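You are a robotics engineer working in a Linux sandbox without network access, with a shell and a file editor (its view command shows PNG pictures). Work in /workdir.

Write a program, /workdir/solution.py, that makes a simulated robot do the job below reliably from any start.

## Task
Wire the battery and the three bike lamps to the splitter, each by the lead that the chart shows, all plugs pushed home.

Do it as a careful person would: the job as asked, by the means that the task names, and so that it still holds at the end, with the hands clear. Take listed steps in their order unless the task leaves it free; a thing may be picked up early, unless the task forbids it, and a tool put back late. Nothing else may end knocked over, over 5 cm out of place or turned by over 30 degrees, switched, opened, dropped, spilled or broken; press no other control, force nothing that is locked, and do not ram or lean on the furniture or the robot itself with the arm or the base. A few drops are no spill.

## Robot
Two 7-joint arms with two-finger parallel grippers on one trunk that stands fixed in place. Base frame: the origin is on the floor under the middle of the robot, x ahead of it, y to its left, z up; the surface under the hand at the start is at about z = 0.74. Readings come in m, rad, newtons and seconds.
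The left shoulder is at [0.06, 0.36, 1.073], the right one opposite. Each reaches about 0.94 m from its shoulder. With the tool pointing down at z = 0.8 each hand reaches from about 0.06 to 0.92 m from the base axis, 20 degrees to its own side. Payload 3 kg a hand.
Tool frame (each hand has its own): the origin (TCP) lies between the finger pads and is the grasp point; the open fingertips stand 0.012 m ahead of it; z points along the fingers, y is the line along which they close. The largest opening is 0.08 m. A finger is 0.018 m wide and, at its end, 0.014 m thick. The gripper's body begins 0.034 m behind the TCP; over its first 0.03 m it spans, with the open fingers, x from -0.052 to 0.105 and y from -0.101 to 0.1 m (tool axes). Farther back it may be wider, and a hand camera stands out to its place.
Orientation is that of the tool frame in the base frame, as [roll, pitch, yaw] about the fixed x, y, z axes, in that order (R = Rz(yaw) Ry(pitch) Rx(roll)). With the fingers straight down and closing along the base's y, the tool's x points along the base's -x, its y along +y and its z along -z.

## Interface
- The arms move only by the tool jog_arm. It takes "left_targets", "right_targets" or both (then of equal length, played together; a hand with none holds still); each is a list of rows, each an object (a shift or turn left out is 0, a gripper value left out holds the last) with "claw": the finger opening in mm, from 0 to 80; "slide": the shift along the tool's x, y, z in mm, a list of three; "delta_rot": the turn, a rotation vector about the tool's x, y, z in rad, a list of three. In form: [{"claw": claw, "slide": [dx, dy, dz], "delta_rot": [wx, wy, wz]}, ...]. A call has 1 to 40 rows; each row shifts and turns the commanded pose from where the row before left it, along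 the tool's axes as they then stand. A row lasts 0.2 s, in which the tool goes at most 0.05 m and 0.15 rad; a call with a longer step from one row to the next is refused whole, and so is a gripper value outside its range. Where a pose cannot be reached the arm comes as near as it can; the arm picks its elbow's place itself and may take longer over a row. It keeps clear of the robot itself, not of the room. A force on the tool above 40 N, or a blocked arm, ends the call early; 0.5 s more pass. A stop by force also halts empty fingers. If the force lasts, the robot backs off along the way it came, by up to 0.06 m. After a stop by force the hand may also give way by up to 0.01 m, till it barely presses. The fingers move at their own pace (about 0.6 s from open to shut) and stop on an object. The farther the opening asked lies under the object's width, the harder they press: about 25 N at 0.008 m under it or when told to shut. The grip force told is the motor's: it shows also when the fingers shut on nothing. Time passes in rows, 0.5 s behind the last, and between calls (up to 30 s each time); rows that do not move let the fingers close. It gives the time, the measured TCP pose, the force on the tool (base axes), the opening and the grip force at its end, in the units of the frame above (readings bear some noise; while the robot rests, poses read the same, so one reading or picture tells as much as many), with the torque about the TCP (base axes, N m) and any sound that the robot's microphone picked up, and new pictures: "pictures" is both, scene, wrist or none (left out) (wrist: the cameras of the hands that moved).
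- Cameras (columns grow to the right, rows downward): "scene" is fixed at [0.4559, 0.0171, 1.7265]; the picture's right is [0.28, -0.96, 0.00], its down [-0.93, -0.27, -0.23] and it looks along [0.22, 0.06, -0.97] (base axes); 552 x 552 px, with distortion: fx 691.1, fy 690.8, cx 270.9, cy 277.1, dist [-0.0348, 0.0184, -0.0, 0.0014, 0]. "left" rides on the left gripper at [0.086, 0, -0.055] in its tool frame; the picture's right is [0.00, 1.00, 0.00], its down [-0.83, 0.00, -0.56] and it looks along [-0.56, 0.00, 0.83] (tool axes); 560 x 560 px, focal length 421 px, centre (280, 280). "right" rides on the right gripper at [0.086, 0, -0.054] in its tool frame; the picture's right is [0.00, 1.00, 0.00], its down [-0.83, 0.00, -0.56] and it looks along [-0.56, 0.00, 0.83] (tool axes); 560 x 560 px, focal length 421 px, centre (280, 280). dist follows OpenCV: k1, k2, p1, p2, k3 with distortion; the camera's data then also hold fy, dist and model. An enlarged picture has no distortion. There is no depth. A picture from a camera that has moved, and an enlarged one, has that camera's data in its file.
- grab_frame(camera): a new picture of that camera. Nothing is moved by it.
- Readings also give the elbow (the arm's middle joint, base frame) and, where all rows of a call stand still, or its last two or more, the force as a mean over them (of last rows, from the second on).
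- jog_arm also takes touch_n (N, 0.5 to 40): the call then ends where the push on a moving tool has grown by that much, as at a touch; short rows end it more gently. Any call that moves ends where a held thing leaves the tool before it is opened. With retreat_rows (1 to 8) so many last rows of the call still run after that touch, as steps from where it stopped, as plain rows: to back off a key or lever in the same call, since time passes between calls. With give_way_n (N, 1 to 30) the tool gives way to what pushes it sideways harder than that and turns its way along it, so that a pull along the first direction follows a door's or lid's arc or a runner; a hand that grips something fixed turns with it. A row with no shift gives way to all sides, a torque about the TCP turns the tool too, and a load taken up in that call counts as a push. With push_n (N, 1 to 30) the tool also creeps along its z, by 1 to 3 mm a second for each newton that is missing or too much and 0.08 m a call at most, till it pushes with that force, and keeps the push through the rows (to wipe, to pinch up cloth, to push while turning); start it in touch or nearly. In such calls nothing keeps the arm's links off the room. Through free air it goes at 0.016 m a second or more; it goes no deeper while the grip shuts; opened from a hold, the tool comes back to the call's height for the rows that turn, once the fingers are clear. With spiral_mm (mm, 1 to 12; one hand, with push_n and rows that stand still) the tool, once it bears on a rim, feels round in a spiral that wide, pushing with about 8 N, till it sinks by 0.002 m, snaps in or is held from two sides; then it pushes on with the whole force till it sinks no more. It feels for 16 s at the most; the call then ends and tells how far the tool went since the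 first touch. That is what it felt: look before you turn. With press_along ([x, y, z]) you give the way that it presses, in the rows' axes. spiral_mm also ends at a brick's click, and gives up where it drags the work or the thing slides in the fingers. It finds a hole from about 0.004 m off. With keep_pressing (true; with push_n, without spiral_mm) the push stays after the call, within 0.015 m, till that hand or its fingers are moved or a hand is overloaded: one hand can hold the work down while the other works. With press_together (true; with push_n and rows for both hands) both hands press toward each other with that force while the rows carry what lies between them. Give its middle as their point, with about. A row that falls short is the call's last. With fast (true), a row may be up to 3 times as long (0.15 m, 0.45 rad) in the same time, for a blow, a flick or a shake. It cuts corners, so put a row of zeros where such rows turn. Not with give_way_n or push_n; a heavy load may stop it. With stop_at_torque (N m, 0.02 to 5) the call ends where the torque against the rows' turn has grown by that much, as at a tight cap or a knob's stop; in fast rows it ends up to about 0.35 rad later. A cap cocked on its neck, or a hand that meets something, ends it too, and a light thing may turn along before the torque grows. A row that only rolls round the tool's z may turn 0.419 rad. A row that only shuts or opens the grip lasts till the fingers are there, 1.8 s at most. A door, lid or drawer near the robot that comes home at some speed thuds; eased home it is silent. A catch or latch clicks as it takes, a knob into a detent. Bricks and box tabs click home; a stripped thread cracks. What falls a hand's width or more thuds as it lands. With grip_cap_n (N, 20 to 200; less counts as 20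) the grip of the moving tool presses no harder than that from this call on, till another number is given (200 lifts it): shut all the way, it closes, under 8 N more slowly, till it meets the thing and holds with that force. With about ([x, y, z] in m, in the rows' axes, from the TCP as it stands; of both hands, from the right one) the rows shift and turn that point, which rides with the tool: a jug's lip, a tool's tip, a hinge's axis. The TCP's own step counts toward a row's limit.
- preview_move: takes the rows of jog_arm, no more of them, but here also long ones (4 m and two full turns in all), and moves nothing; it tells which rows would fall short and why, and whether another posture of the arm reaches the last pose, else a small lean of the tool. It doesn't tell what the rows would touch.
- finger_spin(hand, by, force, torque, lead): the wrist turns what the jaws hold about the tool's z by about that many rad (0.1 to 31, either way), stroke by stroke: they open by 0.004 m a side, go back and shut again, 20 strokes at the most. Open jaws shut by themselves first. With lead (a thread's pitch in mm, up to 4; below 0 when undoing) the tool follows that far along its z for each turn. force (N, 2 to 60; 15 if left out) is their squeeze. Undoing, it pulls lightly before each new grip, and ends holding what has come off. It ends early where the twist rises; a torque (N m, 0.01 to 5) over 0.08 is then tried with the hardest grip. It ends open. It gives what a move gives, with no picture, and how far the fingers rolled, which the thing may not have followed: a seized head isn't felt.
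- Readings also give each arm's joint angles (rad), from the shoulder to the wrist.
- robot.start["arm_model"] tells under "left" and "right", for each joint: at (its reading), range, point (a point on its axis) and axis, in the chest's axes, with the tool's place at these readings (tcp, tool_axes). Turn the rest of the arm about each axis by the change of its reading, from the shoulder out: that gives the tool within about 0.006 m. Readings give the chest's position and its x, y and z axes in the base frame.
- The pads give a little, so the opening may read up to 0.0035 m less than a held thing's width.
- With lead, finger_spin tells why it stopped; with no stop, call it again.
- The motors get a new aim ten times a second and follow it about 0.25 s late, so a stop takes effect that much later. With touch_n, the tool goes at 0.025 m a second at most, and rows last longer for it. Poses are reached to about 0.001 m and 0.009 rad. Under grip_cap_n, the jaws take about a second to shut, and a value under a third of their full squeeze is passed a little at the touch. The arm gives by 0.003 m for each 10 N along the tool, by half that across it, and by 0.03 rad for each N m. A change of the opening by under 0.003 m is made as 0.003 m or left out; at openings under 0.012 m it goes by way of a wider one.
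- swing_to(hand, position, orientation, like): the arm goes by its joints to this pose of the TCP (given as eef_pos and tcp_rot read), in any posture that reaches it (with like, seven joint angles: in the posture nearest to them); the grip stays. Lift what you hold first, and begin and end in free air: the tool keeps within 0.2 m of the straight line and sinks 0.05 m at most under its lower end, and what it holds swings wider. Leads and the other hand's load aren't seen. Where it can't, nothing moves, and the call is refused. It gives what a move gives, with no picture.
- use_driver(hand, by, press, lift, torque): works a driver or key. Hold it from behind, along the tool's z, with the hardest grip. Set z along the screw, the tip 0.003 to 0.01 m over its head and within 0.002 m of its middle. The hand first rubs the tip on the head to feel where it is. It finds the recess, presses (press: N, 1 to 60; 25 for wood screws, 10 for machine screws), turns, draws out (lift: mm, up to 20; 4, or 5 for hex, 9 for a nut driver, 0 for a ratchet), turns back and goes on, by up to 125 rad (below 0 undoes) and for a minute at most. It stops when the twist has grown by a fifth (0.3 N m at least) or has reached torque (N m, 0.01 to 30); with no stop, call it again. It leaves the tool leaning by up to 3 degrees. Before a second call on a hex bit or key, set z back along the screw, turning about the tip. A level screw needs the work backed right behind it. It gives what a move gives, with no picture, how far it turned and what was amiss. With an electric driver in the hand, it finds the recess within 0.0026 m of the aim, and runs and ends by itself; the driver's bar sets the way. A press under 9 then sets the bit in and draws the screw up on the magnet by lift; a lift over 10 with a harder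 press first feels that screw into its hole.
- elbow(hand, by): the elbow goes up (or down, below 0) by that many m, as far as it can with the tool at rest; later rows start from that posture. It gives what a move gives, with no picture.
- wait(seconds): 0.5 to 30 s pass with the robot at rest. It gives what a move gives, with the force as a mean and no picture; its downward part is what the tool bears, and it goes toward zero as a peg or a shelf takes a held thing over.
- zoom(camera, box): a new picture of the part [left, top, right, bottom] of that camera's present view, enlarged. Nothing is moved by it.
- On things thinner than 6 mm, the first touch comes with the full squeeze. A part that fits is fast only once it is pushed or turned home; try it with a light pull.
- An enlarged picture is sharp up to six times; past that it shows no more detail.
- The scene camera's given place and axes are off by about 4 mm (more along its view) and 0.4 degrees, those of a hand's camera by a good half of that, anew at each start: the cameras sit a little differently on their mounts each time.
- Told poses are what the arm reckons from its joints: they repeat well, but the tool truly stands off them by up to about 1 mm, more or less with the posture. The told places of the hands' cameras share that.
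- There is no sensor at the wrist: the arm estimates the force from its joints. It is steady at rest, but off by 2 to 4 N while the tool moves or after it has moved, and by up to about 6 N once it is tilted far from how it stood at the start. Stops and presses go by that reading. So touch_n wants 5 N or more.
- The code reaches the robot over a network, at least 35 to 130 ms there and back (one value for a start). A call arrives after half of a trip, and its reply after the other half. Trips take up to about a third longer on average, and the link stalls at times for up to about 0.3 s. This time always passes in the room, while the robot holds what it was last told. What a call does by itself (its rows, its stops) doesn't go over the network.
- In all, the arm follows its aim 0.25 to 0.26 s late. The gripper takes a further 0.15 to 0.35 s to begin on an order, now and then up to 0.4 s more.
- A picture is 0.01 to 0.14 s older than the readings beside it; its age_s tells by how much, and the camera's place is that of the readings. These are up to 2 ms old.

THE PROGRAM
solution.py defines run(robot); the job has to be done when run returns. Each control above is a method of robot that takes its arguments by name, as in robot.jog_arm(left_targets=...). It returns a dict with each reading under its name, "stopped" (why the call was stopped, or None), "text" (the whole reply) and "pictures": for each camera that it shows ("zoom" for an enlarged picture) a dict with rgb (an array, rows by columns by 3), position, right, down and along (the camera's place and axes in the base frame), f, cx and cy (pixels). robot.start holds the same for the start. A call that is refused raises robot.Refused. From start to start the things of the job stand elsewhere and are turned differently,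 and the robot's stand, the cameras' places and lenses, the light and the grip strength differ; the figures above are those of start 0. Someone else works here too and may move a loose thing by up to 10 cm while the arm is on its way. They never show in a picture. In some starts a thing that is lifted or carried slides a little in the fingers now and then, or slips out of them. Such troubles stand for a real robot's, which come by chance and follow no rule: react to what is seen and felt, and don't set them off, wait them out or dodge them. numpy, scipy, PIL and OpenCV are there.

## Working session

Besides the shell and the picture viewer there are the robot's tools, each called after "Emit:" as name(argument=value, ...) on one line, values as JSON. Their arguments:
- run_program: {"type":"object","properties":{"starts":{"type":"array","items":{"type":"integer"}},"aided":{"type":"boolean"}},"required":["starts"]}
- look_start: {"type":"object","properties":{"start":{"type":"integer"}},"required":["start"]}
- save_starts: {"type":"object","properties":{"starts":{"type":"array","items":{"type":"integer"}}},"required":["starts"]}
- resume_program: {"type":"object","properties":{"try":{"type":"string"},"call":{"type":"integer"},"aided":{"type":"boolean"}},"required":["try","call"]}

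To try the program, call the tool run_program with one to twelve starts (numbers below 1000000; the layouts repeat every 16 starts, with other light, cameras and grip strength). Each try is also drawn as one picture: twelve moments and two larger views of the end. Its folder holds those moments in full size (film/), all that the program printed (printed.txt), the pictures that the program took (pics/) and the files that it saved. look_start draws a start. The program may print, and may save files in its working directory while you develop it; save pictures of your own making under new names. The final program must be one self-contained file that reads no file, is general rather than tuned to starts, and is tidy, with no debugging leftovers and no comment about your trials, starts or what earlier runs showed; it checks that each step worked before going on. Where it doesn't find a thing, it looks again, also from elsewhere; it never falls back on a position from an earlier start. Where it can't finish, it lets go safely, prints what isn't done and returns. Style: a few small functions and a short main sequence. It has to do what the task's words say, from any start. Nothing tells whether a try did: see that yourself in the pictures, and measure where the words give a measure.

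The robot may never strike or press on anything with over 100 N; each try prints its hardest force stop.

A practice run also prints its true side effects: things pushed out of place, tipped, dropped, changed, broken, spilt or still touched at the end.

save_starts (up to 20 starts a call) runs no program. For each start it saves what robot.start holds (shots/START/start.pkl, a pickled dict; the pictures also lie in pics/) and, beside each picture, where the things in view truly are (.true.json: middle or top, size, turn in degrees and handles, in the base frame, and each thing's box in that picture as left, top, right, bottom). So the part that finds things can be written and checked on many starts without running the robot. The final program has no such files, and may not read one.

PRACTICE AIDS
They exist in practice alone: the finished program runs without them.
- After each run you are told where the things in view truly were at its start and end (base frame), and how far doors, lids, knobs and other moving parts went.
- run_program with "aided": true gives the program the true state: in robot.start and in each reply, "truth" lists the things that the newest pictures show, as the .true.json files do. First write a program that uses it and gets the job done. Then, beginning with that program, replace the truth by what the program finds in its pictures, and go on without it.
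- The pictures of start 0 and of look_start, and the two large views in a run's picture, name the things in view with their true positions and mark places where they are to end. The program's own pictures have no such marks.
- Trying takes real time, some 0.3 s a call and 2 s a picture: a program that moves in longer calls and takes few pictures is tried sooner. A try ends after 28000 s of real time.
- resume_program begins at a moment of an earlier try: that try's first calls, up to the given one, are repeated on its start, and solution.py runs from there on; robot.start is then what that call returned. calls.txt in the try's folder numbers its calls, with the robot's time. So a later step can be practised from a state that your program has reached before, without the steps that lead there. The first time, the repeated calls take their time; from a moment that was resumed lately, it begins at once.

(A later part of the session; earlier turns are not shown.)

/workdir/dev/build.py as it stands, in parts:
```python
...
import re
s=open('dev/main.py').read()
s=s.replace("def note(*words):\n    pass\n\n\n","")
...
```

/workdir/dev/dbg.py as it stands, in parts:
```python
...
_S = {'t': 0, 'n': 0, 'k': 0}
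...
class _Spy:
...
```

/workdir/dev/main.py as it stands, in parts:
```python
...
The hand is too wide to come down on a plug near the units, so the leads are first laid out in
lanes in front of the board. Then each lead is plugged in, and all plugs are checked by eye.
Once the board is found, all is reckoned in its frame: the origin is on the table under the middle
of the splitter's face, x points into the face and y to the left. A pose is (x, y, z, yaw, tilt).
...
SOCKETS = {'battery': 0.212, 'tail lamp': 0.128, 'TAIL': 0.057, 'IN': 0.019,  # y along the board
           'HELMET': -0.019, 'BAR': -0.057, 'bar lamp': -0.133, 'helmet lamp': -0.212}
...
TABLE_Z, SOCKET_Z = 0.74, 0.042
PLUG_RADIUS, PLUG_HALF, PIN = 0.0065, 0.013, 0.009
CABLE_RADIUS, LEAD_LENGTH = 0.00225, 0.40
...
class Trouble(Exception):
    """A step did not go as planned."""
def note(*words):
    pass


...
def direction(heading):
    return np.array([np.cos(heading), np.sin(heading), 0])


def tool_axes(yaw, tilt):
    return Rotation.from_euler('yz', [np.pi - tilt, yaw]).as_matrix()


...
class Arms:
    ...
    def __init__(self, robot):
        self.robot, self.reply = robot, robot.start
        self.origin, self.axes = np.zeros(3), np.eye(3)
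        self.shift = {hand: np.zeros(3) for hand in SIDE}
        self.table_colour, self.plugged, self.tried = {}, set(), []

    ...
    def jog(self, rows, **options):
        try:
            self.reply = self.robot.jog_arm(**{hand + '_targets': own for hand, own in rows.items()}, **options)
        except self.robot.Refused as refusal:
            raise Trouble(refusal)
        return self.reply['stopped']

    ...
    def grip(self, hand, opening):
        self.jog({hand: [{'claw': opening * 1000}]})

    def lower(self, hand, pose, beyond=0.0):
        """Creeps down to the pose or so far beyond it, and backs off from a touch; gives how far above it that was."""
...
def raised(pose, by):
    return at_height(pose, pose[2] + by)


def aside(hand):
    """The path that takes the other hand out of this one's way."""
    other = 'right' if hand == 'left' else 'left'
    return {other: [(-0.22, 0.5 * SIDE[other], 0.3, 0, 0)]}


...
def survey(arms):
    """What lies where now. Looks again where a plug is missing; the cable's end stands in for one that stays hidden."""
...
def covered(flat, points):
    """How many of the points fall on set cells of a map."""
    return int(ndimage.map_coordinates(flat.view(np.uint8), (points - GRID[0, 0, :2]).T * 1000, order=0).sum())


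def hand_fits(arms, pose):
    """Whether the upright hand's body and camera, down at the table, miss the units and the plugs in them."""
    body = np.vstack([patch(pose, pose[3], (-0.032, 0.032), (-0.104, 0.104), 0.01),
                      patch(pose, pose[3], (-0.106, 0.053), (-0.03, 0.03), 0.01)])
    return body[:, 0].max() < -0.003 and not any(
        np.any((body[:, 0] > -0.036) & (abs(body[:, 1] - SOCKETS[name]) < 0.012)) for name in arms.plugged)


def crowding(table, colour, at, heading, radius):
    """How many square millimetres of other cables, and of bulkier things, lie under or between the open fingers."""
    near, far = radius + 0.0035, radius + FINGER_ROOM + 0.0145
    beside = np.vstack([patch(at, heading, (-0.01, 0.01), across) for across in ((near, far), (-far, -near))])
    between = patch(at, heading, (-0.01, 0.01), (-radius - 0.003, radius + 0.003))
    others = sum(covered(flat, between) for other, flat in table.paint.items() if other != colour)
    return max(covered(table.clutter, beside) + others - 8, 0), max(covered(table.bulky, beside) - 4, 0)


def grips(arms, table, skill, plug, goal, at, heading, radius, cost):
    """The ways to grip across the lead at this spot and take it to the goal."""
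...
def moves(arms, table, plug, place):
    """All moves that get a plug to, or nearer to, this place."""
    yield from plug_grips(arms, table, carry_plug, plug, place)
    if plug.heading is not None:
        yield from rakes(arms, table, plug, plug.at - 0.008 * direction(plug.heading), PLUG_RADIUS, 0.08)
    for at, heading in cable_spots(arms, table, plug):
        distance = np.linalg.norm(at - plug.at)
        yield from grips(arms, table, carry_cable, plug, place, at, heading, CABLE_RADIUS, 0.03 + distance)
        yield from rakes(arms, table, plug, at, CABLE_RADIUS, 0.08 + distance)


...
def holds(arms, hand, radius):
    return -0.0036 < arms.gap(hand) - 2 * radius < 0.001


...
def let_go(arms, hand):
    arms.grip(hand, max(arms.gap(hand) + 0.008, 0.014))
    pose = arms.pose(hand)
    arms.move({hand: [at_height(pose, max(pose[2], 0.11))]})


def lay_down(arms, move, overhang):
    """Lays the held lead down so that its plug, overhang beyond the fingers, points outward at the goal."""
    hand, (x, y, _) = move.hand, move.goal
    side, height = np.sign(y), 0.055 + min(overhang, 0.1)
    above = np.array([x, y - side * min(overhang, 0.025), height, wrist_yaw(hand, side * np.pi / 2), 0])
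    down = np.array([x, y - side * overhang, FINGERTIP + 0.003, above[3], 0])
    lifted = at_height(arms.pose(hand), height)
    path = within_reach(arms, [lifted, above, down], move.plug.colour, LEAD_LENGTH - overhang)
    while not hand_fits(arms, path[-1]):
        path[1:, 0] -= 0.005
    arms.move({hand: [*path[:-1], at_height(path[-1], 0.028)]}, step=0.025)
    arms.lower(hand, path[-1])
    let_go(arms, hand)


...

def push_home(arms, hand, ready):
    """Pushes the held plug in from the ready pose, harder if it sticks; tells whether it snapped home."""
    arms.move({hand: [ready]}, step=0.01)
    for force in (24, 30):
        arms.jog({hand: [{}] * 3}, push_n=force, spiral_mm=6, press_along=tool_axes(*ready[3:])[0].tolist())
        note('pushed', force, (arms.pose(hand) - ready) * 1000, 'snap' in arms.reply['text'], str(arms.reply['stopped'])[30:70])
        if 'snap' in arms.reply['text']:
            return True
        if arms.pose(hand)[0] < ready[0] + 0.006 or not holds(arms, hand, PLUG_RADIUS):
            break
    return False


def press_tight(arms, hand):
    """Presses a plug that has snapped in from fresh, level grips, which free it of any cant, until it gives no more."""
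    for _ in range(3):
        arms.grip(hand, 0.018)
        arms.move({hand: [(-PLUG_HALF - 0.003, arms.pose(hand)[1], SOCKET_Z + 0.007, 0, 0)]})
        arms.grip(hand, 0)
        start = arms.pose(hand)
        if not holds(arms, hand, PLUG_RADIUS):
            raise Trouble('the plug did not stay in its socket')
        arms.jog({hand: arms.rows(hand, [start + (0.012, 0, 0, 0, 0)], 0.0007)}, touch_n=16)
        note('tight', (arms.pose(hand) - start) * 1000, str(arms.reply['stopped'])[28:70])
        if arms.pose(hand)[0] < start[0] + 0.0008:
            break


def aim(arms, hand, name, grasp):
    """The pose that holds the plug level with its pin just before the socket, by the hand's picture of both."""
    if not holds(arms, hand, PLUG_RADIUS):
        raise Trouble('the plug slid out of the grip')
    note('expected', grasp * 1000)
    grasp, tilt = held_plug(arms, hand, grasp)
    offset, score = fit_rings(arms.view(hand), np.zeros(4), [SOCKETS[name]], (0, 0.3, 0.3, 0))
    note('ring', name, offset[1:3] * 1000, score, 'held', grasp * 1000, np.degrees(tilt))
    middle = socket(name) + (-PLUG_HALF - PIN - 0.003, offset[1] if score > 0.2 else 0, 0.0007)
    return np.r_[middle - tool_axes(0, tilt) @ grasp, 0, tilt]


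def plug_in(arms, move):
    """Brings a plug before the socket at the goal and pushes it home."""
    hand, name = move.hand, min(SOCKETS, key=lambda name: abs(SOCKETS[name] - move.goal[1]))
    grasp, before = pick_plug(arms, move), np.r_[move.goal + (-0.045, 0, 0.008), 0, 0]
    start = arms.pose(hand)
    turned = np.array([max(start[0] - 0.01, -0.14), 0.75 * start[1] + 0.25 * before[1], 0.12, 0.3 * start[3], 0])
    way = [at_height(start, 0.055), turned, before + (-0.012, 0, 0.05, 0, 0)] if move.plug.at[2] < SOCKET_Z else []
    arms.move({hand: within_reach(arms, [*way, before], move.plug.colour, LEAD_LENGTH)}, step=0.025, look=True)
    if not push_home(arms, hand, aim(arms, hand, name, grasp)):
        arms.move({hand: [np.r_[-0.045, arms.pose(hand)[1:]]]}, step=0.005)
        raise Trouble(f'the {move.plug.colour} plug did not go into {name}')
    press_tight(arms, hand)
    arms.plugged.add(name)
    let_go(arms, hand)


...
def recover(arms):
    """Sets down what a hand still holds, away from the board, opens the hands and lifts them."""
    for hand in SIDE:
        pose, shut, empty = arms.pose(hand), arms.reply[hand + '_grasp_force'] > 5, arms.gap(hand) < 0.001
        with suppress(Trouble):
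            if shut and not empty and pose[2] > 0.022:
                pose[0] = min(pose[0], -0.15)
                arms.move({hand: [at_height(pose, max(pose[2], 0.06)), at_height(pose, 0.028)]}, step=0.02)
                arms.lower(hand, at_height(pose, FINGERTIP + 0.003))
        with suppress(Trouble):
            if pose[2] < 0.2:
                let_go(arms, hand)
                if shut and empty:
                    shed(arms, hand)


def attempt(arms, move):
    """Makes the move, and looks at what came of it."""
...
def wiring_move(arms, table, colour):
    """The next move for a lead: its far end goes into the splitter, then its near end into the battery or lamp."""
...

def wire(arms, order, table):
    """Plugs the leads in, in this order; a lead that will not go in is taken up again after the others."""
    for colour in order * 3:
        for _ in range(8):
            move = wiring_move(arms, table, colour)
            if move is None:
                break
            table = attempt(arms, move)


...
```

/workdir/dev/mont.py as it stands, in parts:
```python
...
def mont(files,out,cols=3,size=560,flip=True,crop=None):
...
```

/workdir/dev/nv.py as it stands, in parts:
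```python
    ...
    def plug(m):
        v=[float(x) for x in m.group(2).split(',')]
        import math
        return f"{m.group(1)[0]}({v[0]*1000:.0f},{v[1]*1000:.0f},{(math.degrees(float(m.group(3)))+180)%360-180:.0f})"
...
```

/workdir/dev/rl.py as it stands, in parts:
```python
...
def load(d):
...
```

```bash
cd /workdir; cp dev/main.py dev/main_v6.py; python - <<'EOF'
s=open('dev/main.py').read()
def rep(a,b):
    global s
    assert s.count(a)==1,(s.count(a),a)
    s=s.replace(a,b)

rep("""lanes in front of the board. Then each lead is plugged in, and all plugs are checked by eye.
""","""lanes in front of the board. Then each lead is plugged in, and all plugs are checked by hand and eye.
""")
rep("self.table_colour, self.plugged, self.tried = {}, set(), []",
    "self.table_colour, self.plugged, self.seats, self.tried = {}, set(), {}, []")
rep("""        distance = np.linalg.norm(at - plug.at)
        yield from grips(arms, table, carry_cable, plug, place, at, heading, CABLE_RADIUS, 0.03 + distance)
""","""        distance = np.linalg.norm(at - plug.at)
        bend = max(0.85 - direction(heading) @ (plug.at - at) / max(distance, 0.001), 0)
        yield from grips(arms, table, carry_cable, plug, place, at, heading, CABLE_RADIUS, 0.03 + distance + 0.4 * bend)
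""")
rep('''def push_home(arms, hand, ready):
    """Pushes the held plug in from the ready pose, harder if it sticks; tells whether it snapped home."""
    arms.move({hand: [ready]}, step=0.01)
    for force in (24, 30):
        arms.jog({hand: [{}] * 3}, push_n=force, spiral_mm=6, press_along=tool_axes(*ready[3:])[0].tolist())
        note('pushed', force, (arms.pose(hand) - ready) * 1000, 'snap' in arms.reply['text'], str(arms.reply['stopped'])[30:70])
        if 'snap' in arms.reply['text']:
            return True
        if arms.pose(hand)[0] < ready[0] + 0.006 or not holds(arms, hand, PLUG_RADIUS):
            break
    return False


''','')
rep('''def press_tight(arms, hand):
    """Presses a plug that has snapped in from fresh, level grips, which free it of any cant, until it gives no more."""
    for _ in range(3):
        arms.grip(hand, 0.018)
        arms.move({hand: [(-PLUG_HALF - 0.003, arms.pose(hand)[1], SOCKET_Z + 0.007, 0, 0)]})
        arms.grip(hand, 0)
''','''def on_seated_plug(y):
    return np.array([-PLUG_HALF - 0.003, y, SOCKET_Z + 0.007, 0, 0])


def press_tight(arms, hand):
    """Presses a plug that has snapped in from fresh, level grips, which free it of any cant, until it gives no more."""
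    for _ in range(3):
        arms.grip(hand, 0.018)
        arms.move({hand: [on_seated_plug(arms.pose(hand)[1])]})
        arms.grip(hand, 0)
''')
rep('''def aim(arms, hand, name, grasp):
''','''def press_again(arms, name):
    """Makes sure of a seated plug, which the work on later leads may have tugged at; leaves one that lies covered."""
    hand, y = arms.seats[name]
    pose = on_seated_plug(y)
    note('again', name)
    with suppress(Trouble):
        arms.move({hand: [raised(pose, 0.06), raised(pose, 0.03)], **aside(hand)}, opening=0.02)
        if arms.lower(hand, pose) < 0.002:
            press_tight(arms, hand)
    let_go(arms, hand)


def aim(arms, hand, name, grasp):
''')
rep('''def plug_in(arms, move):
''','''def push_home(arms, hand, name, grasp, before):
    """Pushes the held plug in until it snaps. One that sticks is drawn back to the pose before and aimed anew."""
    for force in (24, 26, 28):
        ready = aim(arms, hand, name, grasp)
        arms.move({hand: [ready]}, step=0.01)
        arms.jog({hand: [{}] * 3}, push_n=force, spiral_mm=6, press_along=tool_axes(*ready[3:])[0].tolist())
        note('pushed', force, (arms.pose(hand) - ready) * 1000, 'snap' in arms.reply['text'], str(arms.reply['stopped'])[30:70])
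        if 'snap' in arms.reply['text']:
            return
        arms.move({hand: [ready - (0.005, 0, 0, 0, 0), before]}, step=0.004, look=True)
    raise Trouble(f'the plug did not go into {name}')


def plug_in(arms, move):
''')
rep('''    if not push_home(arms, hand, aim(arms, hand, name, grasp)):
        arms.move({hand: [np.r_[-0.045, arms.pose(hand)[1:]]]}, step=0.005)
        raise Trouble(f'the {move.plug.colour} plug did not go into {name}')
    press_tight(arms, hand)
    arms.plugged.add(name)
''','''    push_home(arms, hand, name, grasp, before)
    arms.seats[name] = hand, arms.pose(hand)[1]
    press_tight(arms, hand)
    arms.plugged.add(name)
''')
rep('''    while not hand_fits(arms, path[-1]):
        path[1:, 0] -= 0.005
''','''    path[1:, 0] += clear_of_board(arms, path[-1])[0] - path[-1, 0]
''')
rep('''def crowding(table''','''def clear_of_board(arms, pose):
    """The pose, drawn back as far as the hand needs to fit there."""
    while not hand_fits(arms, pose):
        pose = pose - (0.005, 0, 0, 0, 0)
    return pose


def crowding(table''')
rep('''                pose[0] = min(pose[0], -0.15)
''','''                pose = clear_of_board(arms, np.r_[min(pose[0], -0.115), pose[1:]])
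''')
rep('''    """Plugs the leads in, in this order; a lead that will not go in is taken up again after the others."""
    for colour in order * 3:
        for _ in range(8):
            move = wiring_move(arms, table, colour)
            if move is None:
                break
            table = attempt(arms, move)
''','''    """Plugs the leads in, in this order, and makes sure of all plugs; what is then not home is taken up again."""
    for _ in range(3):
        for colour in order:
            table = wire_lead(arms, table, colour)
        for name in sorted(arms.plugged, key=arms.seats.get):
            press_again(arms, name)
        table = survey(arms)
        if len(arms.plugged) == len(SOCKETS):
            break
''')
rep('''def wire(arms, order, table):''','''def wire_lead(arms, table, colour):
    for _ in range(14):
        move = wiring_move(arms, table, colour)
        if move is None:
            break
        table = attempt(arms, move)
    return table


def wire(arms, order, table):''')
open('dev/main.py','w').write(s)
EOF
cat dev/build.py; cat dev/sum.sh; cat dev/inject.py
```

```text
# final build: main.py without the notes
import re
s=open('dev/main.py').read()
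s=s.replace("def note(*words):\n    pass\n\n\n","")
s=re.sub(r"(?m)^ +note\(.*\)\n","",s)
assert 'note' not in s
open('solution.py','w').write(s); compile(s,'solution.py','exec')
#!/bin/bash
for d in "$@"; do echo "== $d $(grep -o 'move [a-z_]*' $d/notes.txt | sort | uniq -c | awk '{printf "%s:%s ", $3,$1}')"; grep -E 'trouble|look again|cover|\?\)|Traceback|pushed 30|pushed.*False' $d/notes.txt | cut -c1-170; done

# ---- development: own faults, to exercise the recovery
_rng = np.random.default_rng()
_plain = _Spy.__getattr__
def _faulty(self, name):
    call = _plain(self, name)
    def wrapped(**kw):
        a = _S.get('arms')
        hs = [h for h in SIDE if h + '_targets' in kw]
        if name == 'jog_arm' and len(hs) == 1 and a.reply[hs[0] + '_grasp_force'] > 5 and a.gap(hs[0]) > 0.001:
            key = hs[0] + '_targets'; rows = kw[key]
            if len(rows) >= 8 and 'touch_n' not in kw and _rng.random() < 0.2:
                call(**{key: rows[:_rng.integers(3, len(rows))]})
                call(**{key: [{'claw': 22}]})
                r = dict(call(**{key: [{'claw': 0}]})); r['stopped'] = 'FAKE slip'
                a.reply = r; note('fake slip at', a.pose(hs[0]) * 1000)
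                return r
            if kw.get('push_n') == 24 and _rng.random() < 0.12:
                call(**{**kw, 'push_n': 9})
                note('fake half seat')
                return call(**{key: [{'claw': 20}]})
        return call(**kw)
    return wrapped
_Spy.__getattr__ = _faulty
```

```bash
cd /workdir; cat > dev/inject2.py <<'EOF'

# ---- development: spoiled pushes, to exercise the retry
_rng = np.random.default_rng()
_aim = aim
def aim(arms, hand, name, grasp):
    ready = _aim(arms, hand, name, grasp)
    _S['spoil'] = _rng.random() < 0.35
    if _S['spoil']:
        ready[2] += _rng.choice([-0.002, 0.002]); note('spoiled aim')
    return ready
_plain = _Spy.__getattr__
def _faulty(self, name):
    call = _plain(self, name)
    def wrapped(**kw):
        if 'push_n' in kw and _S.get('spoil'):
            kw = {**kw, 'push_n': 11}
        return call(**kw)
    return wrapped
_Spy.__getattr__ = _faulty
EOF
cat dev/main.py dev/dbg.py dev/inject2.py > solution.py; python -c "compile(open('solution.py').read(),'s','exec')"
```

```text
(no output)
```

Emit:
run_program(starts=[66,67,60,62])

```text
start 66: the program ran to its end; ended at 757 s after 328 calls; force stops 0; side effects: none; picture: runs/032_start66/film.png
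truly, at the start (base frame, m): blue lead middle [0.577, -0.023, 0.744]; blue plug middle [0.57, 0.179, 0.747], turned 1.0 degrees; blue plug middle [0.58, -0.225, 0.746], turned -179.0 degrees; red lead middle [0.563, 0.044, 0.743]; red plug middle [0.595, 0.243, 0.746], turned -8.0 degrees; red plug middle [0.535, -0.156, 0.746], turned 171.0 degrees; white lead middle [0.482, -0.076, 0.744]; white plug middle [0.442, 0.12, 0.746], turned 7.0 degrees; white plug middle [0.518, -0.274, 0.746], turned -170.0 degrees; yellow lead middle [0.496, 0.034, 0.743]; yellow plug middle [0.507, 0.235, 0.746], turned -5.0 degrees; yellow plug middle [0.473, -0.167, 0.746], turned 172.0 degrees; pedal platform middle [0.627, 0.41, 0.81], turned -90.0 degrees; spindle nut middle [0.544, 0.44, 0.763], turned -90.0 degrees; leaflet middle [0.835, 0.58, 0.873], turned -90.0 degrees; wiring chart middle [0.831, 0.003, 0.873], turned -91.0 degrees
truly, at the end (base frame, m): blue lead middle [0.494, -0.109, 0.763]; blue plug middle [0.599, -0.077, 0.782], turned -90.0 degrees; blue plug middle [0.599, -0.153, 0.782], turned -91.0 degrees; red lead middle [0.503, 0.093, 0.76]; red plug middle [0.599, 0.192, 0.782], turned -90.0 degrees; red plug middle [0.599, -0.001, 0.782], turned -90.0 degrees; white lead middle [0.502, -0.136, 0.768]; white plug middle [0.599, -0.039, 0.782], turned -90.0 degrees; white plug middle [0.599, -0.232, 0.782], turned -90.0 degrees; yellow lead middle [0.495, 0.064, 0.762]; yellow plug middle [0.599, 0.108, 0.782], turned -90.0 degrees; yellow plug middle [0.599, 0.037, 0.782], turned -90.0 degrees; pedal platform middle [0.627, 0.41, 0.81], turned -90.0 degrees; wiring chart middle [0.831, 0.003, 0.873], turned -91.0 degrees
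All eight plugs are home.

start 67: the program ran to its end; ended at 1014 s after 463 calls; force stops 0; side effects: ls red lead a on the floor; ls red lead b on the floor; picture: runs/032_start67/film.png
truly, at the start (base frame, m): blue lead middle [0.586, -0.015, 0.743]; blue plug middle [0.592, 0.187, 0.746], turned -2.0 degrees; blue plug middle [0.578, -0.217, 0.746], turned 178.0 degrees; red lead middle [0.548, 0.081, 0.744]; red plug middle [0.572, 0.281, 0.746], turned -1.0 degrees; red plug middle [0.526, -0.12, 0.746], turned 177.0 degrees; white lead middle [0.473, -0.035, 0.743]; white plug middle [0.508, 0.163, 0.746], turned -10.0 degrees; white plug middle [0.438, -0.234, 0.746], turned 170.0 degrees; yellow lead middle [0.551, 0.077, 0.743]; yellow plug middle [0.513, 0.274, 0.746], turned 1.0 degrees; yellow plug middle [0.595, -0.12, 0.747], turned -172.0 degrees; wiring chart middle [0.806, 0.037, 0.873], turned -94.0 degrees; pedal platform middle [0.627, 0.46, 0.81], turned -90.0 degrees; spindle nut middle [0.544, 0.49, 0.763], turned -90.0 degrees
truly, at the end (base frame, m): blue lead middle [0.496, -0.065, 0.763]; blue plug middle [0.599, -0.027, 0.782], turned -90.0 degrees; blue plug middle [0.599, -0.103, 0.782], turned -89.0 degrees; red lead middle [0.247, -0.268, 0.005]; red plug middle [0.201, -0.464, 0.007], turned -20.0 degrees; red plug middle [0.256, -0.069, 0.007], turned -173.0 degrees; white lead middle [0.501, -0.085, 0.769]; white plug middle [0.599, 0.011, 0.782], turned 90.0 degrees; white plug middle [0.599, -0.182, 0.782], turned 90.0 degrees; yellow lead middle [0.494, 0.114, 0.762]; yellow plug middle [0.599, 0.158, 0.782], turned -90.0 degrees; yellow plug middle [0.599, 0.087, 0.782], turned -90.0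 degrees; pedal platform middle [0.627, 0.46, 0.81], turned -90.0 degrees; spindle nut middle [0.544, 0.49, 0.763], turned -90.0 degrees
Not plugged in: battery, IN

start 60: the program ran to its end; ended at 645 s after 282 calls; force stops 0; side effects: none; picture: runs/032_start60/film.png
truly, at the start (base frame, m): blue lead middle [0.63, -0.103, 0.743]; blue plug middle [0.615, 0.098, 0.746], turned 4.0 degrees; blue plug middle [0.645, -0.305, 0.746], turned -176.0 degrees; red lead middle [0.595, 0.029, 0.743]; red plug middle [0.589, 0.23, 0.746], turned 2.0 degrees; red plug middle [0.603, -0.173, 0.746], turned -178.0 degrees; white lead middle [0.562, -0.084, 0.743]; white plug middle [0.56, 0.117, 0.746], turned 1.0 degrees; white plug middle [0.565, -0.286, 0.746], turned -179.0 degrees; yellow lead middle [0.481, -0.052, 0.743]; yellow plug middle [0.51, 0.148, 0.746], turned -9.0 degrees; yellow plug middle [0.451, -0.251, 0.746], turned 171.0 degrees; pedal platform middle [0.677, 0.36, 0.81], turned -90.0 degrees; spindle nut middle [0.594, 0.39, 0.763], turned -90.0 degrees; wiring chart middle [0.863, 0.04, 0.873], turned -87.0 degrees
truly, at the end (base frame, m): blue lead middle [0.544, -0.157, 0.762]; blue plug middle [0.649, -0.127, 0.782], turned -90.0 degrees; blue plug middle [0.649, -0.203, 0.782], turned -90.0 degrees; red lead middle [0.553, 0.046, 0.76]; red plug middle [0.649, 0.142, 0.782], turned -90.0 degrees; red plug middle [0.649, -0.051, 0.782], turned -90.0 degrees; white lead middle [0.552, -0.186, 0.767]; white plug middle [0.649, -0.089, 0.782], turned -90.0 degrees; white plug middle [0.649, -0.282, 0.782], turned -90.0 degrees; yellow lead middle [0.545, 0.014, 0.762]; yellow plug middle [0.649, 0.058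, 0.782], turned -90.0 degrees; yellow plug middle [0.649, -0.013, 0.782], turned -90.0 degrees; pedal platform middle [0.677, 0.36, 0.81], turned -90.0 degrees; wiring chart middle [0.863, 0.04, 0.873], turned -87.0 degrees; spindle nut middle [0.594, 0.39, 0.763], turned -90.0 degrees
All eight plugs are home.

start 62: the program ran to its end; ended at 622 s after 274 calls; force stops 0; side effects: none; picture: runs/032_start62/film.png
truly, at the start (base frame, m): blue lead middle [0.588, -0.06, 0.743]; blue plug middle [0.58, 0.142, 0.746], turned 2.0 degrees; blue plug middle [0.595, -0.262, 0.746], turned -178.0 degrees; red lead middle [0.547, 0.058, 0.743]; red plug middle [0.552, 0.26, 0.746], turned -1.0 degrees; red plug middle [0.544, -0.144, 0.746], turned 179.0 degrees; white lead middle [0.468, -0.07, 0.744]; white plug middle [0.499, 0.13, 0.746], turned -4.0 degrees; white plug middle [0.45, -0.269, 0.746], turned -179.0 degrees; yellow lead middle [0.489, -0.083, 0.743]; yellow plug middle [0.441, 0.112, 0.746], turned 9.0 degrees; yellow plug middle [0.525, -0.281, 0.746], turned -175.0 degrees; pedal platform middle [0.627, 0.41, 0.81], turned -90.0 degrees; spindle nut middle [0.544, 0.44, 0.763], turned -90.0 degrees; wiring chart middle [0.808, -0.046, 0.873], turned -97.0 degrees; orange t-shirt middle [0.527, -0.628, 0.742], its own corners (two of the hem, then the upper outer ends) [[0.759, -0.794, 0.742], [0.759, -0.461, 0.742], [0.412, -0.375, 0.743], [0.412, -0.88, 0.743]], the middle of its top edge [0.324, -0.628, 0.742], 100% lying open
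truly, at the end (base frame, m): blue lead middle [0.494, -0.108, 0.762]; blue plug middle [0.599, -0.077, 0.782], turned -90.0 degrees; blue plug middle [0.599, -0.153, 0.782], turned -90.0 degrees; red lead middle [0.503, 0.094, 0.76]; red plug middle [0.599, 0.192, 0.782], turned -91.0 degrees; red plug middle [0.599, -0.001, 0.782], turned -90.0 degrees; white lead middle [0.502, -0.136, 0.767]; white plug middle [0.599, -0.039, 0.782], turned -90.0 degrees; white plug middle [0.599, -0.232, 0.782], turned -90.0 degrees; yellow lead middle [0.495, 0.066, 0.762]; yellow plug middle [0.599, 0.108, 0.782], turned -90.0 degrees; yellow plug middle [0.599, 0.037, 0.782], turned -90.0 degrees; pedal platform middle [0.627, 0.41, 0.81], turned -90.0 degrees; spindle nut middle [0.544, 0.44, 0.763], turned -90.0 degrees; wiring chart middle [0.808, -0.046, 0.873], turned -97.0 degrees
All eight plugs are home.
```

```bash
cd /workdir; dev/sum.sh runs/032_start66 runs/032_start60 runs/032_start62 | cut -c1-120; grep -vE 'above|gap|expected|hover|tight' runs/032_start67/notes.txt | cut -c1-175 | head -90
```

```text
== runs/032_start66 carry_cable:3 carry_plug:8 plug_in:8 rake:4 
[349s #137] pushed 24 [  9.1   0.9   1.3 -14.5 -18.7] False it sank and bears again, or is held from
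[450s #182] pushed 24 [ 8.9 -0.1 -2.6  5.8 -7.6] False it sank and bears again, or is held from
[462s #185] pushed 26 [ 8.7 -0.3 -2.2 14.7 -5.3] False it sank and bears again, or is held from
[532s #216] pushed 24 [  8.2  -0.5   1.3   6.6 -13.2] False it sank and bears again, or is held from
[543s #219] pushed 26 [ 8.2 -0.3  1.1 13.5 -4.3] False it sank and bears again, or is held from
[585s #236] pushed 24 [  9.8  -0.1   0.7  14.9 -34.4] False  it sank and bears again, or is held fro
[627s #253] pushed 24 [  8.6  -0.8  -2.6  13.6 -14.6] False  it sank and bears again, or is held fro
== runs/032_start60 carry_cable:2 carry_plug:4 plug_in:8 rake:6 
[282s #111] pushed 24 [ 7.9 -0.1 -2.2 -1.1  5.3] False  it sank and bears again, or is held fro
[293s #114] pushed 26 [ 8.3 -0.4 -2.2  8.1 -5.2] False  it sank and bears again, or is held fro
[431s #173] pushed 24 [ 8.4 -0.3  0.   4.1  2.5] False  it sank and bears again, or is held fro
[472s #190] pushed 24 [  8.2  -0.6  -1.2  11.  -17.3] False  it sank and bears again, or is held fro
[482s #193] pushed 26 [ 7.7 -0.1  0.4 -3.3  3.6] False  it sank and bears again, or is held fro
== runs/032_start62 carry_cable:2 carry_plug:5 plug_in:8 rake:4 
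[286s #111] pushed 24 [ 8.3  0.3 -0.1  3.3 -0.8] False  it sank and bears again, or is held fro
[487s #199] pushed 24 [ 7.6 -0.6  1.5 11.6 -9.1] False  it sank and bears again, or is held fro
[6s #2] board [0.61 0.03 0.74 0.  ] 0.6286 (array([ 0.6116,  0.0303,  0.74  , -0.0017]), array([ 0.6124,  0.0305,  0.7399, -0.0039])) (np.float64(0.45311614871025085), np.floa
[8s #3] map 0 r(-88,-149,-94) r(-39,253,89) y(-18,-150,-83) y(-99,246,91) b(-36,-246,-91) b(-19,158,90) w(-175,-264,-105) w(-104,135,80)
[8s #3] move carry_plug R c=-0.22 w(-175,-264,-105) at(-174,-263,-105) to(-226,-241)
[31s #12] map 1 r(-88,-149,-93) r(-39,252,89) y(-18,-150,-85) y(-99,245,91) b(-36,-246,-91) b(-19,158,89) w(-230,-244,-93) w(-104,134,81)
[31s #12] move carry_cable L c=-0.13 w(-104,134,81) at(-114,84,68) to(-226,176)
[56s #22] map 2 r(-87,-149,-93) r(-40,252,89) y(-18,-151,-83) y(-100,245,92) b(-35,-246,-93) b(-20,158,87) w(-220,-224,-101) w(-231,176,97)
[56s #22] move rake R c=-0.07 r(-87,-149,-93) at(-64,-141,0) to(-110,-131)
[71s #27] map 3 r(-125,-141,-106) r(-41,253,87) y(-16,-151,-78) y(-99,246,91) b(-35,-246,-93) b(-20,159,88) w(-220,-224,-100) w(-231,177,96)
[71s #27] move carry_plug R c=-0.15 r(-125,-141,-106) at(-125,-139,-106) to(-191,-176)
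[94s #37] map 4 r(-192,-180,-95) r(-51,196,69) y(-18,-150,-84) y(-99,245,92) b(-36,-246,-90) b(-20,158,89) w(-222,-224,-100) w(-231,176,100)
[94s #37] move rake L c=-0.04 r(-51,196,69) at(-31,188,0) to(-110,175)
[100s #38] unwound left [ 0.  -0.1  0.3  2.3  0.1  1.2  0.2] [-125.7  179.5  285.5   -0.4 -262. ]
[115s #43] map 5 r(-207,-185,-103) r(-116,209,82) y(-17,-150,-76) y(-130,238,95) b(-34,-239,-90) b(-28,162,80) w(-223,-224,-96) w(-230,177,99)
[115s #43] move carry_plug L c=-0.07 y(-130,238,95) at(-130,236,95) to(-156,220)
[137s #52] map 6 r(-208,-186,-103) r(-109,204,88) y(-17,-151,-78) y(-158,225,99) b(-34,-239,-91) b(-28,163,81) w(-222,-224,-96) w(-230,177,99)
[137s #52] move carry_plug L c=-0.15 r(-109,204,88) at(-109,202,88) to(-191,224)
[158s #61] map 7 r(-205,-178,-95) r(-191,226,90) y(-14,-152,-76) y(-158,226,99) b(-33,-239,-93) b(-28,162,81) w(-221,-224,-95) w(-230,177,100)
[158s #61] move rake R c=0.11 y(-14,-152,-76) at(-20,-62,0) to(-110,-58)
[162s #62] unwound right [ 0.5 -0.  -0.1  2.2  0.1  1.2  0.4] [-125.2 -179.9  283.6    4.1 -252. ]
[177s #67] map 8 r(-205,-178,-95) r(-191,226,91) y(-60,-146,-45) y(-160,229,105) b(-44,-217,-53) b(-33,147,62) w(-222,-224,-100) w(-230,177,99)
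[177s #67] move rake R c=0.01 y(-60,-146,-45) at(-37,-141,0) to(-110,-131)
[192s #72] map 9 r(-205,-178,-95) r(-191,226,91) y(-105,-166,-67) y(-162,231,102) b(-77,-225,-54) b(-34,147,59) w(-221,-223,-99) w(-231,177,100)
[192s #72] move carry_cable R c=0.06 y(-105,-166,-67) at(-125,-108,-80) to(-156,-224)
[217s #82] map 10 r(-205,-178,-95) r(-190,226,90) y(-163,-225,-95) y(-154,179,87) b(-139,-292,-79) b(-73,90,53) w(-223,-224,-95) w(-230,177,100)
[217s #82] move carry_plug R c=-0.01 b(-139,-292,-79) at(-140,-290,-79) to(-121,-245)
[237s #91] map 11 r(-205,-178,-95) r(-191,226,91) y(-164,-225,-92) y(-154,178,88) b(-123,-248,-81) b(-60,124,47) w(-221,-224,-95) w(-231,177,100)
[237s #91] move rake L c=0.08 b(-60,124,47) at(-37,119,0) to(-110,110)
[252s #96] map 12 r(-205,-178,-94) r(-191,226,90) y(-164,-225,-93) y(-154,178,87) b(-123,-249,-79) b(-109,149,71) w(-221,-224,-97) w(-231,177,99)
[252s #96] move plug_in L c=-0.03 b(-109,149,71) at(-110,147,61) to(0,-57)
[265s #101] ring BAR [-0.3 -0.3] 0.6316 held [-1.6  0.   7.6] 0.2091
[265s #101] spoiled aim
[274s #103] pushed 24 [  8.4  -0.1   1.2   7.6 -10.6] False it sank and bears again, or is held from
[276s #104] ring BAR [-0.1 -0.3] 0.6374 held [-1.6  0.   7.8] -1.6048
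[276s #104] spoiled aim
[286s #106] pushed 26 [  8.6  -0.3   1.   11.2 -10. ] False it sank and bears again, or is held from
[288s #107] ring BAR [-0.1  0.2] 0.5620 held [-1.   0.   7.8] -3.4028
[293s #109] pushed 28 [ 13.9   0.1  -0.4  -1.2 -20.6] True it sank and bears again, or is held from
[303s #116] map 13 r(-204,-178,-93) r(-190,226,92) y(-165,-226,-90) y(-155,179,87) b(-125,-242,-47) w(-221,-224,-95) w(-230,177,100)
[303s #116] move plug_in R c=-0.04 b(-125,-242,-47) at(-126,-241,-47) to(0,-133)
[316s #121] ring bar lamp [-0.2  0.3] 0.4727 held [-1.9  0.   6.1] 4.6368
[316s #121] spoiled aim
[326s #123] pushed 24 [ 9.7  0.4 -0.6 -6.7 -3.9] False  it sank and bears again, or is held fro
[328s #124] ring bar lamp [-0.   0.4] 0.4975 held [-1.9 -0.   6.7] 9.5354
[328s #124] spoiled aim
[347s #126] pushed 26 [10.5  0.3 -0.7  1.8 -5.4] False 
[349s #127] ring bar lamp [0.2 0.5] 0.4443 held [-1.2 -0.   7.5] 14.9984
[349s #127] spoiled aim
[358s #129] pushed 28 [ 10.5  -0.1  -1.9   4.8 -20.8] False  it sank and bears again, or is held fro
[361s #130] trouble the plug did not go into bar lamp
[371s #136] map 14 r(-209,-177,-82) r(-191,226,91) y(-165,-226,-90) y(-154,179,87) b(-118,-137,4) w(-221,-225,-94) w(-230,179,102)
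[371s #136] move plug_in R c=-0.04 b(-118,-137,4) at(-120,-137,4) to(0,-133)
[383s #141] ring bar lamp [0.  0.4] 0.4725 held [-2.3 -0.   6.1] 0.6205
[388s #143] pushed 24 [ 14.6   0.2  -0.4   0.8 -28.8] True  it sank and bears again, or is held fro
[399s #150] map 15 r(-210,-177,-82) r(-191,227,90) y(-164,-225,-89) y(-154,179,87) w(-221,-224,-93) w(-230,180,102)
[399s #150] move plug_in L c=-0.04 y(-164,-225,-89) at(-164,-223,-89) to(0,57)
[414s #155] ring TAIL [-0.2  0.2] 0.5634 held [-2.3 -0.   7.2] -1.2329
[419s #157] pushed 24 [ 14.7   0.   -0.7  -2.2 -25.5] True it sank and bears again, or is held from
[430s #164] map 16 r(-211,-177,-86) r(-193,226,90) y(-156,181,71) w(-222,-225,-92) w(-230,179,102)
[430s #164] move plug_in L c=-0.04 y(-156,181,71) at(-156,180,71) to(0,128)
[443s #169] ring tail lamp [-0.2 -0.1] 0.5427 held [-1.8 -0.   5.8] -0.3939
[448s #171] pushed 24 [ 13.8   0.1  -0.5  -0.5 -24.1] True it sank and bears again, or is held from
[459s #178] map 17 r(-211,-178,-87) r(-192,227,91) w(-223,-225,-93) w(-230,179,103)
[459s #178] move carry_cable R c=0.21 r(-211,-178,-87) at(-206,-12,-88) to(-150,-200)
[485s #189] map 18 r(-138,-201,-82) r(-232,188,116) w(-214,-239,-115) w(-194,152,108)
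[485s #189] move plug_in L c=-0.04 r(-138,-201,-82) at(-138,-199,-82) to(0,19)
[489s #190] trouble the plug is no longer there
[493s #193] map 19 r(-138,-200,-83) r(-233,189,116) w(-214,-238,-115) w(-195,153,109)
[493s #193] move carry_plug R c=0.00 r(-138,-200,-83) at(-138,-198,-83) to(-149,-201)
[497s #194] unwound right [ 0.6 -0.  -0.1  2.2  0.1  1.2  0.4] [-125.3 -179.9  284.4    1.1 -262. ]
[516s #203] map 20 r(-150,-203,-93) r(-231,187,112) w(-213,-239,-107) w(-193,153,108)
[516s #203] move plug_in L c=-0.04 r(-150,-203,-93) at(-149,-201,-93) to(0,19)
[520s #204] trouble the plug is no longer there
[525s #207] map 21 r(-150,-203,-93) r(-233,187,112) w(-213,-239,-114) w(-194,153,107)
[525s #207] move carry_cable R c=0.07 r(-150,-203,-93) at(-146,-164,-95) to(-148,-201)
[547s #217] map 22 r(-147,-202,-90) r(-232,183,111) w(-213,-239,-113) w(-194,152,107)
[547s #217] move carry_plug R c=0.01 r(-147,-202,-90) at(-147,-200,-90) to(-148,-201)
[551s #218] trouble the plug is no longer there
[556s #221] map 23 r(-147,-202,-90) r(-233,184,110) w(-215,-237,-114) w(-194,153,107)
[556s #221] move plug_in L c=-0.04 r(-147,-202,-90) at(-147,-200,-90) to(0,19)
[560s #222] trouble the plug is no longer there
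[565s #225] map 24 r(-147,-202,-90) r(-233,184,111) w(-213,-239,-113) w(-194,153,108)
[565s #225] move carry_cable R c=0.07 r(-147,-202,-90) at(-146,-164,-92) to(-148,-201)
[587s #235] map 25 r(-148,-201,-89) r(-234,184,112) w(-213,-239,-114) w(-194,153,108)
[587s #235] move carry_plug R c=0.00 r(-148,-201,-89) at(-148,-199,-89) to(-148,-201)
[591s #236] trouble the plug is no longer there
[596s #239] map 26 r(-148,-201,-91) r(-234,184,112) w(-213,-239,-114) w(-194,153,107)
[596s #239] move plug_in L c=-0.04 r(-148,-201,-91) at(-148,-199,-91) to(0,19)
[600s #240] trouble the plug is no longer there
[606s #243] map 27 r(-148,-201,-90) r(-234,185,111) w(-213,-240,-115) w(-194,153,108)
[606s #243] move carry_cable R c=0.07 r(-148,-201,-90) at(-146,-164,-93) to(-148,-201)
```

```bash
cd /workdir; grep -E 'hover' runs/032_start67/notes.txt | cut -c1-100 | tr '\n' ';'; echo; grep -vE 'above|gap|expected|hover|tight' runs/032_start67/notes.txt | cut -c1-150 | sed -n '91,175p'
```

```text
[16s #4] hover [ 1.1 -0.2] 5.1618 0.9443;[77s #28] hover [ 1.1 -0.8] 0.4078 0.9185;[120s #44] hover [-0.8 -0.2] 0.5887 0.9415;[142s #53] hover [-0.8  0. ] 0.2784 0.9533;[221s #83] hover [ 1.2 -0.5] -0.7814 0.9479;[256s #97] hover [-0.2 -0.2] -0.5153 0.9577;[307s #117] hover [ 1.5 -0.8] 0.2847 0.8406;[375s #137] hover [ 1.4 -0.3] 0.5554 0.9246;[403s #151] hover [ 0.2 -3.2] -0.2146 0.9255;[433s #165] hover [-0.2  0.2] -0.5758 0.9404;[489s #190] hover [ 1.8 -7.2] 3.1975 0.7089;[500s #195] hover [ 0.5 -1.5] 2.0227 0.7015;[520s #204] hover [ 0.3 -7.2] 2.4188 0.7363;[551s #218] hover [ 0.6 -6.8] 2.5556 0.7202;[560s #222] hover [ 0.  -8.8] 1.6213 0.7116;[591s #236] hover [ 0.9 -7.1] 1.4687 0.7090;[600s #240] hover [ 1.1 -7.6] 3.2138 0.7282;[631s #254] hover [ 0.8 -1.4] 0.9948 0.7287;[699s #284] hover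 [-1.4  0.4] -0.1746 0.9552;[730s #299] hover [-0.2 -0.5] -1.2286 0.9641;
[627s #253] map 28 r(-148,-201,-90) r(-235,183,111) w(-213,-239,-114) w(-194,153,107)
[627s #253] move carry_plug R c=0.00 r(-148,-201,-90) at(-148,-199,-90) to(-148,-201)
[647s #262] map 29 r(-150,-202,-93) r(-235,185,112) w(-213,-239,-113) w(-193,153,107)
[647s #262] move carry_cable L c=0.18 r(-150,-202,-93) at(-146,-148,-107) to(-148,-201)
[671s #273] map 30 r(-154,-202,-96) r(-241,179,117) w(-215,-244,-102) w(-194,155,106)
[671s #273] move carry_cable R c=0.13 r(-154,-202,-96) at(-144,-108,-97) to(-150,-200)
[693s #283] map 31 r(-152,-199,-88) r(-253,182,122) w(-215,-244,-101) w(-194,155,106)
[693s #283] move plug_in L c=-0.04 w(-194,155,106) at(-193,153,106) to(0,-19)
[710s #288] ring HELMET [0.3 0.1] 0.5782 held [-1.9 -0.   6.6] 0.3073
[715s #290] pushed 24 [ 13.7   0.1  -0.9  -1.4 -33.4] True it sank and bears again, or is held from
[726s #297] look again
[727s #298] look again
[727s #298] map 32 w(-223,-249,-70)
[727s #298] move plug_in R c=-0.03 w(-223,-249,-70) at(-223,-247,-70) to(0,-212)
[740s #303] ring helmet lamp [-0.1  0.8] 0.4982 held [-1.7  0.   6.5] 1.0447
[745s #305] pushed 24 [ 13.4   0.2   0.2   0.7 -32.2] True  it sank and bears again, or is held fro
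[754s #312] look again
[756s #313] look again
[756s #313] map 33 
[756s #313] again BAR
[771s #321] again HELMET
[784s #329] again TAIL
[797s #337] again tail lamp
[809s #345] again helmet lamp
[824s #353] again bar lamp
[840s #362] look again
[842s #363] look again
[842s #363] map 34 
[842s #363] again BAR
[857s #371] again HELMET
[870s #379] again TAIL
[883s #387] again tail lamp
[896s #395] again helmet lamp
[911s #403] again bar lamp
[927s #412] look again
[928s #413] look again
[928s #413] map 35 
[928s #413] again BAR
[943s #421] again HELMET
[956s #429] again TAIL
[968s #437] again tail lamp
[981s #445] again helmet lamp
[996s #453] again bar lamp
[1013s #462] look again
[1014s #463] look again
[1014s #463] map 36 
```

```bash
cd /workdir; cat dev/rl.py; cat dev/t8.py | head -40
```

```text
# load runs offline
import pickle,glob,json,os,cv2,numpy as np
def load(d):
    D=pickle.load(open(d+'/log.pkl','rb'))
    idx={}
    for f in glob.glob(d+'/pics/*.json'):
        if 'true' in f: continue
        j=json.load(open(f)); cam=f.split('_')[-1][:-5]
        if 'position' in j: idx.setdefault(cam,[]).append((int(os.path.basename(f).split('_')[0]),np.array(j['position']),f[:-5]+'.png'))
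    for cam in idx: idx[cam].sort(key=lambda e:e[0])
    ptr={c:1 if c!='zoom' else 0 for c in idx}
    for n,kw,r in D['log']:
        for cam,p in (r.get('pictures') or {}).items():
            if cam not in idx: continue
            k=ptr[cam]
            while k<len(idx[cam]) and np.linalg.norm(idx[cam][k][1]-p['position'])>3e-4: k+=1
            if k<len(idx[cam]): p['file']=idx[cam][k][2]; ptr[cam]=k+1
    return D
def pic(p):
    q=dict(p); q['rgb']=cv2.imread(p['file'])[...,::-1].copy(); return q
# offline: replay survey pictures through the planner
import sys,time; sys.path.insert(0,'dev')
import rl,numpy as np
src=open('dev/main.py').read()+open('dev/dbg.py').read().replace("'notes.txt'","'/dev/stdout'").replace('f"map{','f"/tmp/map{')
G={}; exec(src,G)
D=rl.load(sys.argv[1]); L=D['log']
S=[r for n,kw,r in L if len(r.get('pictures') or {})==2 and abs(r['left_eef_pos'][2]-r['right_eef_pos'][2])<0.01 and r['left_eef_pos'][2]>1.0][1:]
class Rb: start=S[0]; Refused=Exception
a=G['Arms'](Rb); a.origin,a.axes,a.shift=D['origin'],D['axes'],D['shift']
a.move=lambda *x,**k:None
for k in map(int,sys.argv[2:]):
    r=dict(S[k]); r['pictures']={h:rl.pic(p) for h,p in r['pictures'].items()}; a.reply=r
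    a.plugged=G['look_down'](a,0).seated
    t0=time.time(); table=G['survey'](a); t1=time.time()
    CH=G['CHART']; GRID=G['GRID']
    if not a.plugged:
        order = sorted(CH, key=lambda colour: -GRID[table.paint[colour]][:, 0].mean())
        lanes = np.c_[np.linspace(-0.122, max(table.front + 0.027, -0.26), len(order)),0.024*np.sign(G['SOCKETS'][CH[order[-1]][1]])*np.array([-1,1,-1,1])]
        for rank,(c,l) in enumerate(zip(order,lanes)):
            m=G['cheapest'](a,G['lane_moves'](a,table,c,l,rank))
            if m: G['note']('move',m)
    else:
        for c in CH:
            m=G['wiring_move'](a,table,c)
            if m: G['note']('move',m)
    print('plugged',a.plugged,'time',t1-t0,time.time()-t1)
```

```bash
cd /workdir; python - <<'EOF'
import sys; sys.path.insert(0,'dev')
import rl, mont, numpy as np
D=rl.load('runs/032_start67'); L=D['log']
def f(i,h): return L[i-1][2]['pictures'][h]['file']
fs=[f(178,'left'),f(178,'right'),f(189,'right'),f(190,'left'),f(195,'right'),f(203,'right'),f(204,'left'),f(218,'right'),f(283,'left'),f(283,'right'),f(297,'left'),f(297,'right')]
print(fs)
mont.mont(fs,'/tmp/m.png',4,480)
EOF
```

```text
['runs/032_start67/pics/218_left.png', 'runs/032_start67/pics/218_right.png', 'runs/032_start67/pics/230_right.png', 'runs/032_start67/pics/231_left.png', 'runs/032_start67/pics/237_right.png', 'runs/032_start67/pics/245_right.png', 'runs/032_start67/pics/247_left.png', 'runs/032_start67/pics/262_right.png', 'runs/032_start67/pics/331_left.png', 'runs/032_start67/pics/331_right.png', 'runs/032_start67/pics/346_left.png', 'runs/032_start67/pics/346_right.png']
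```

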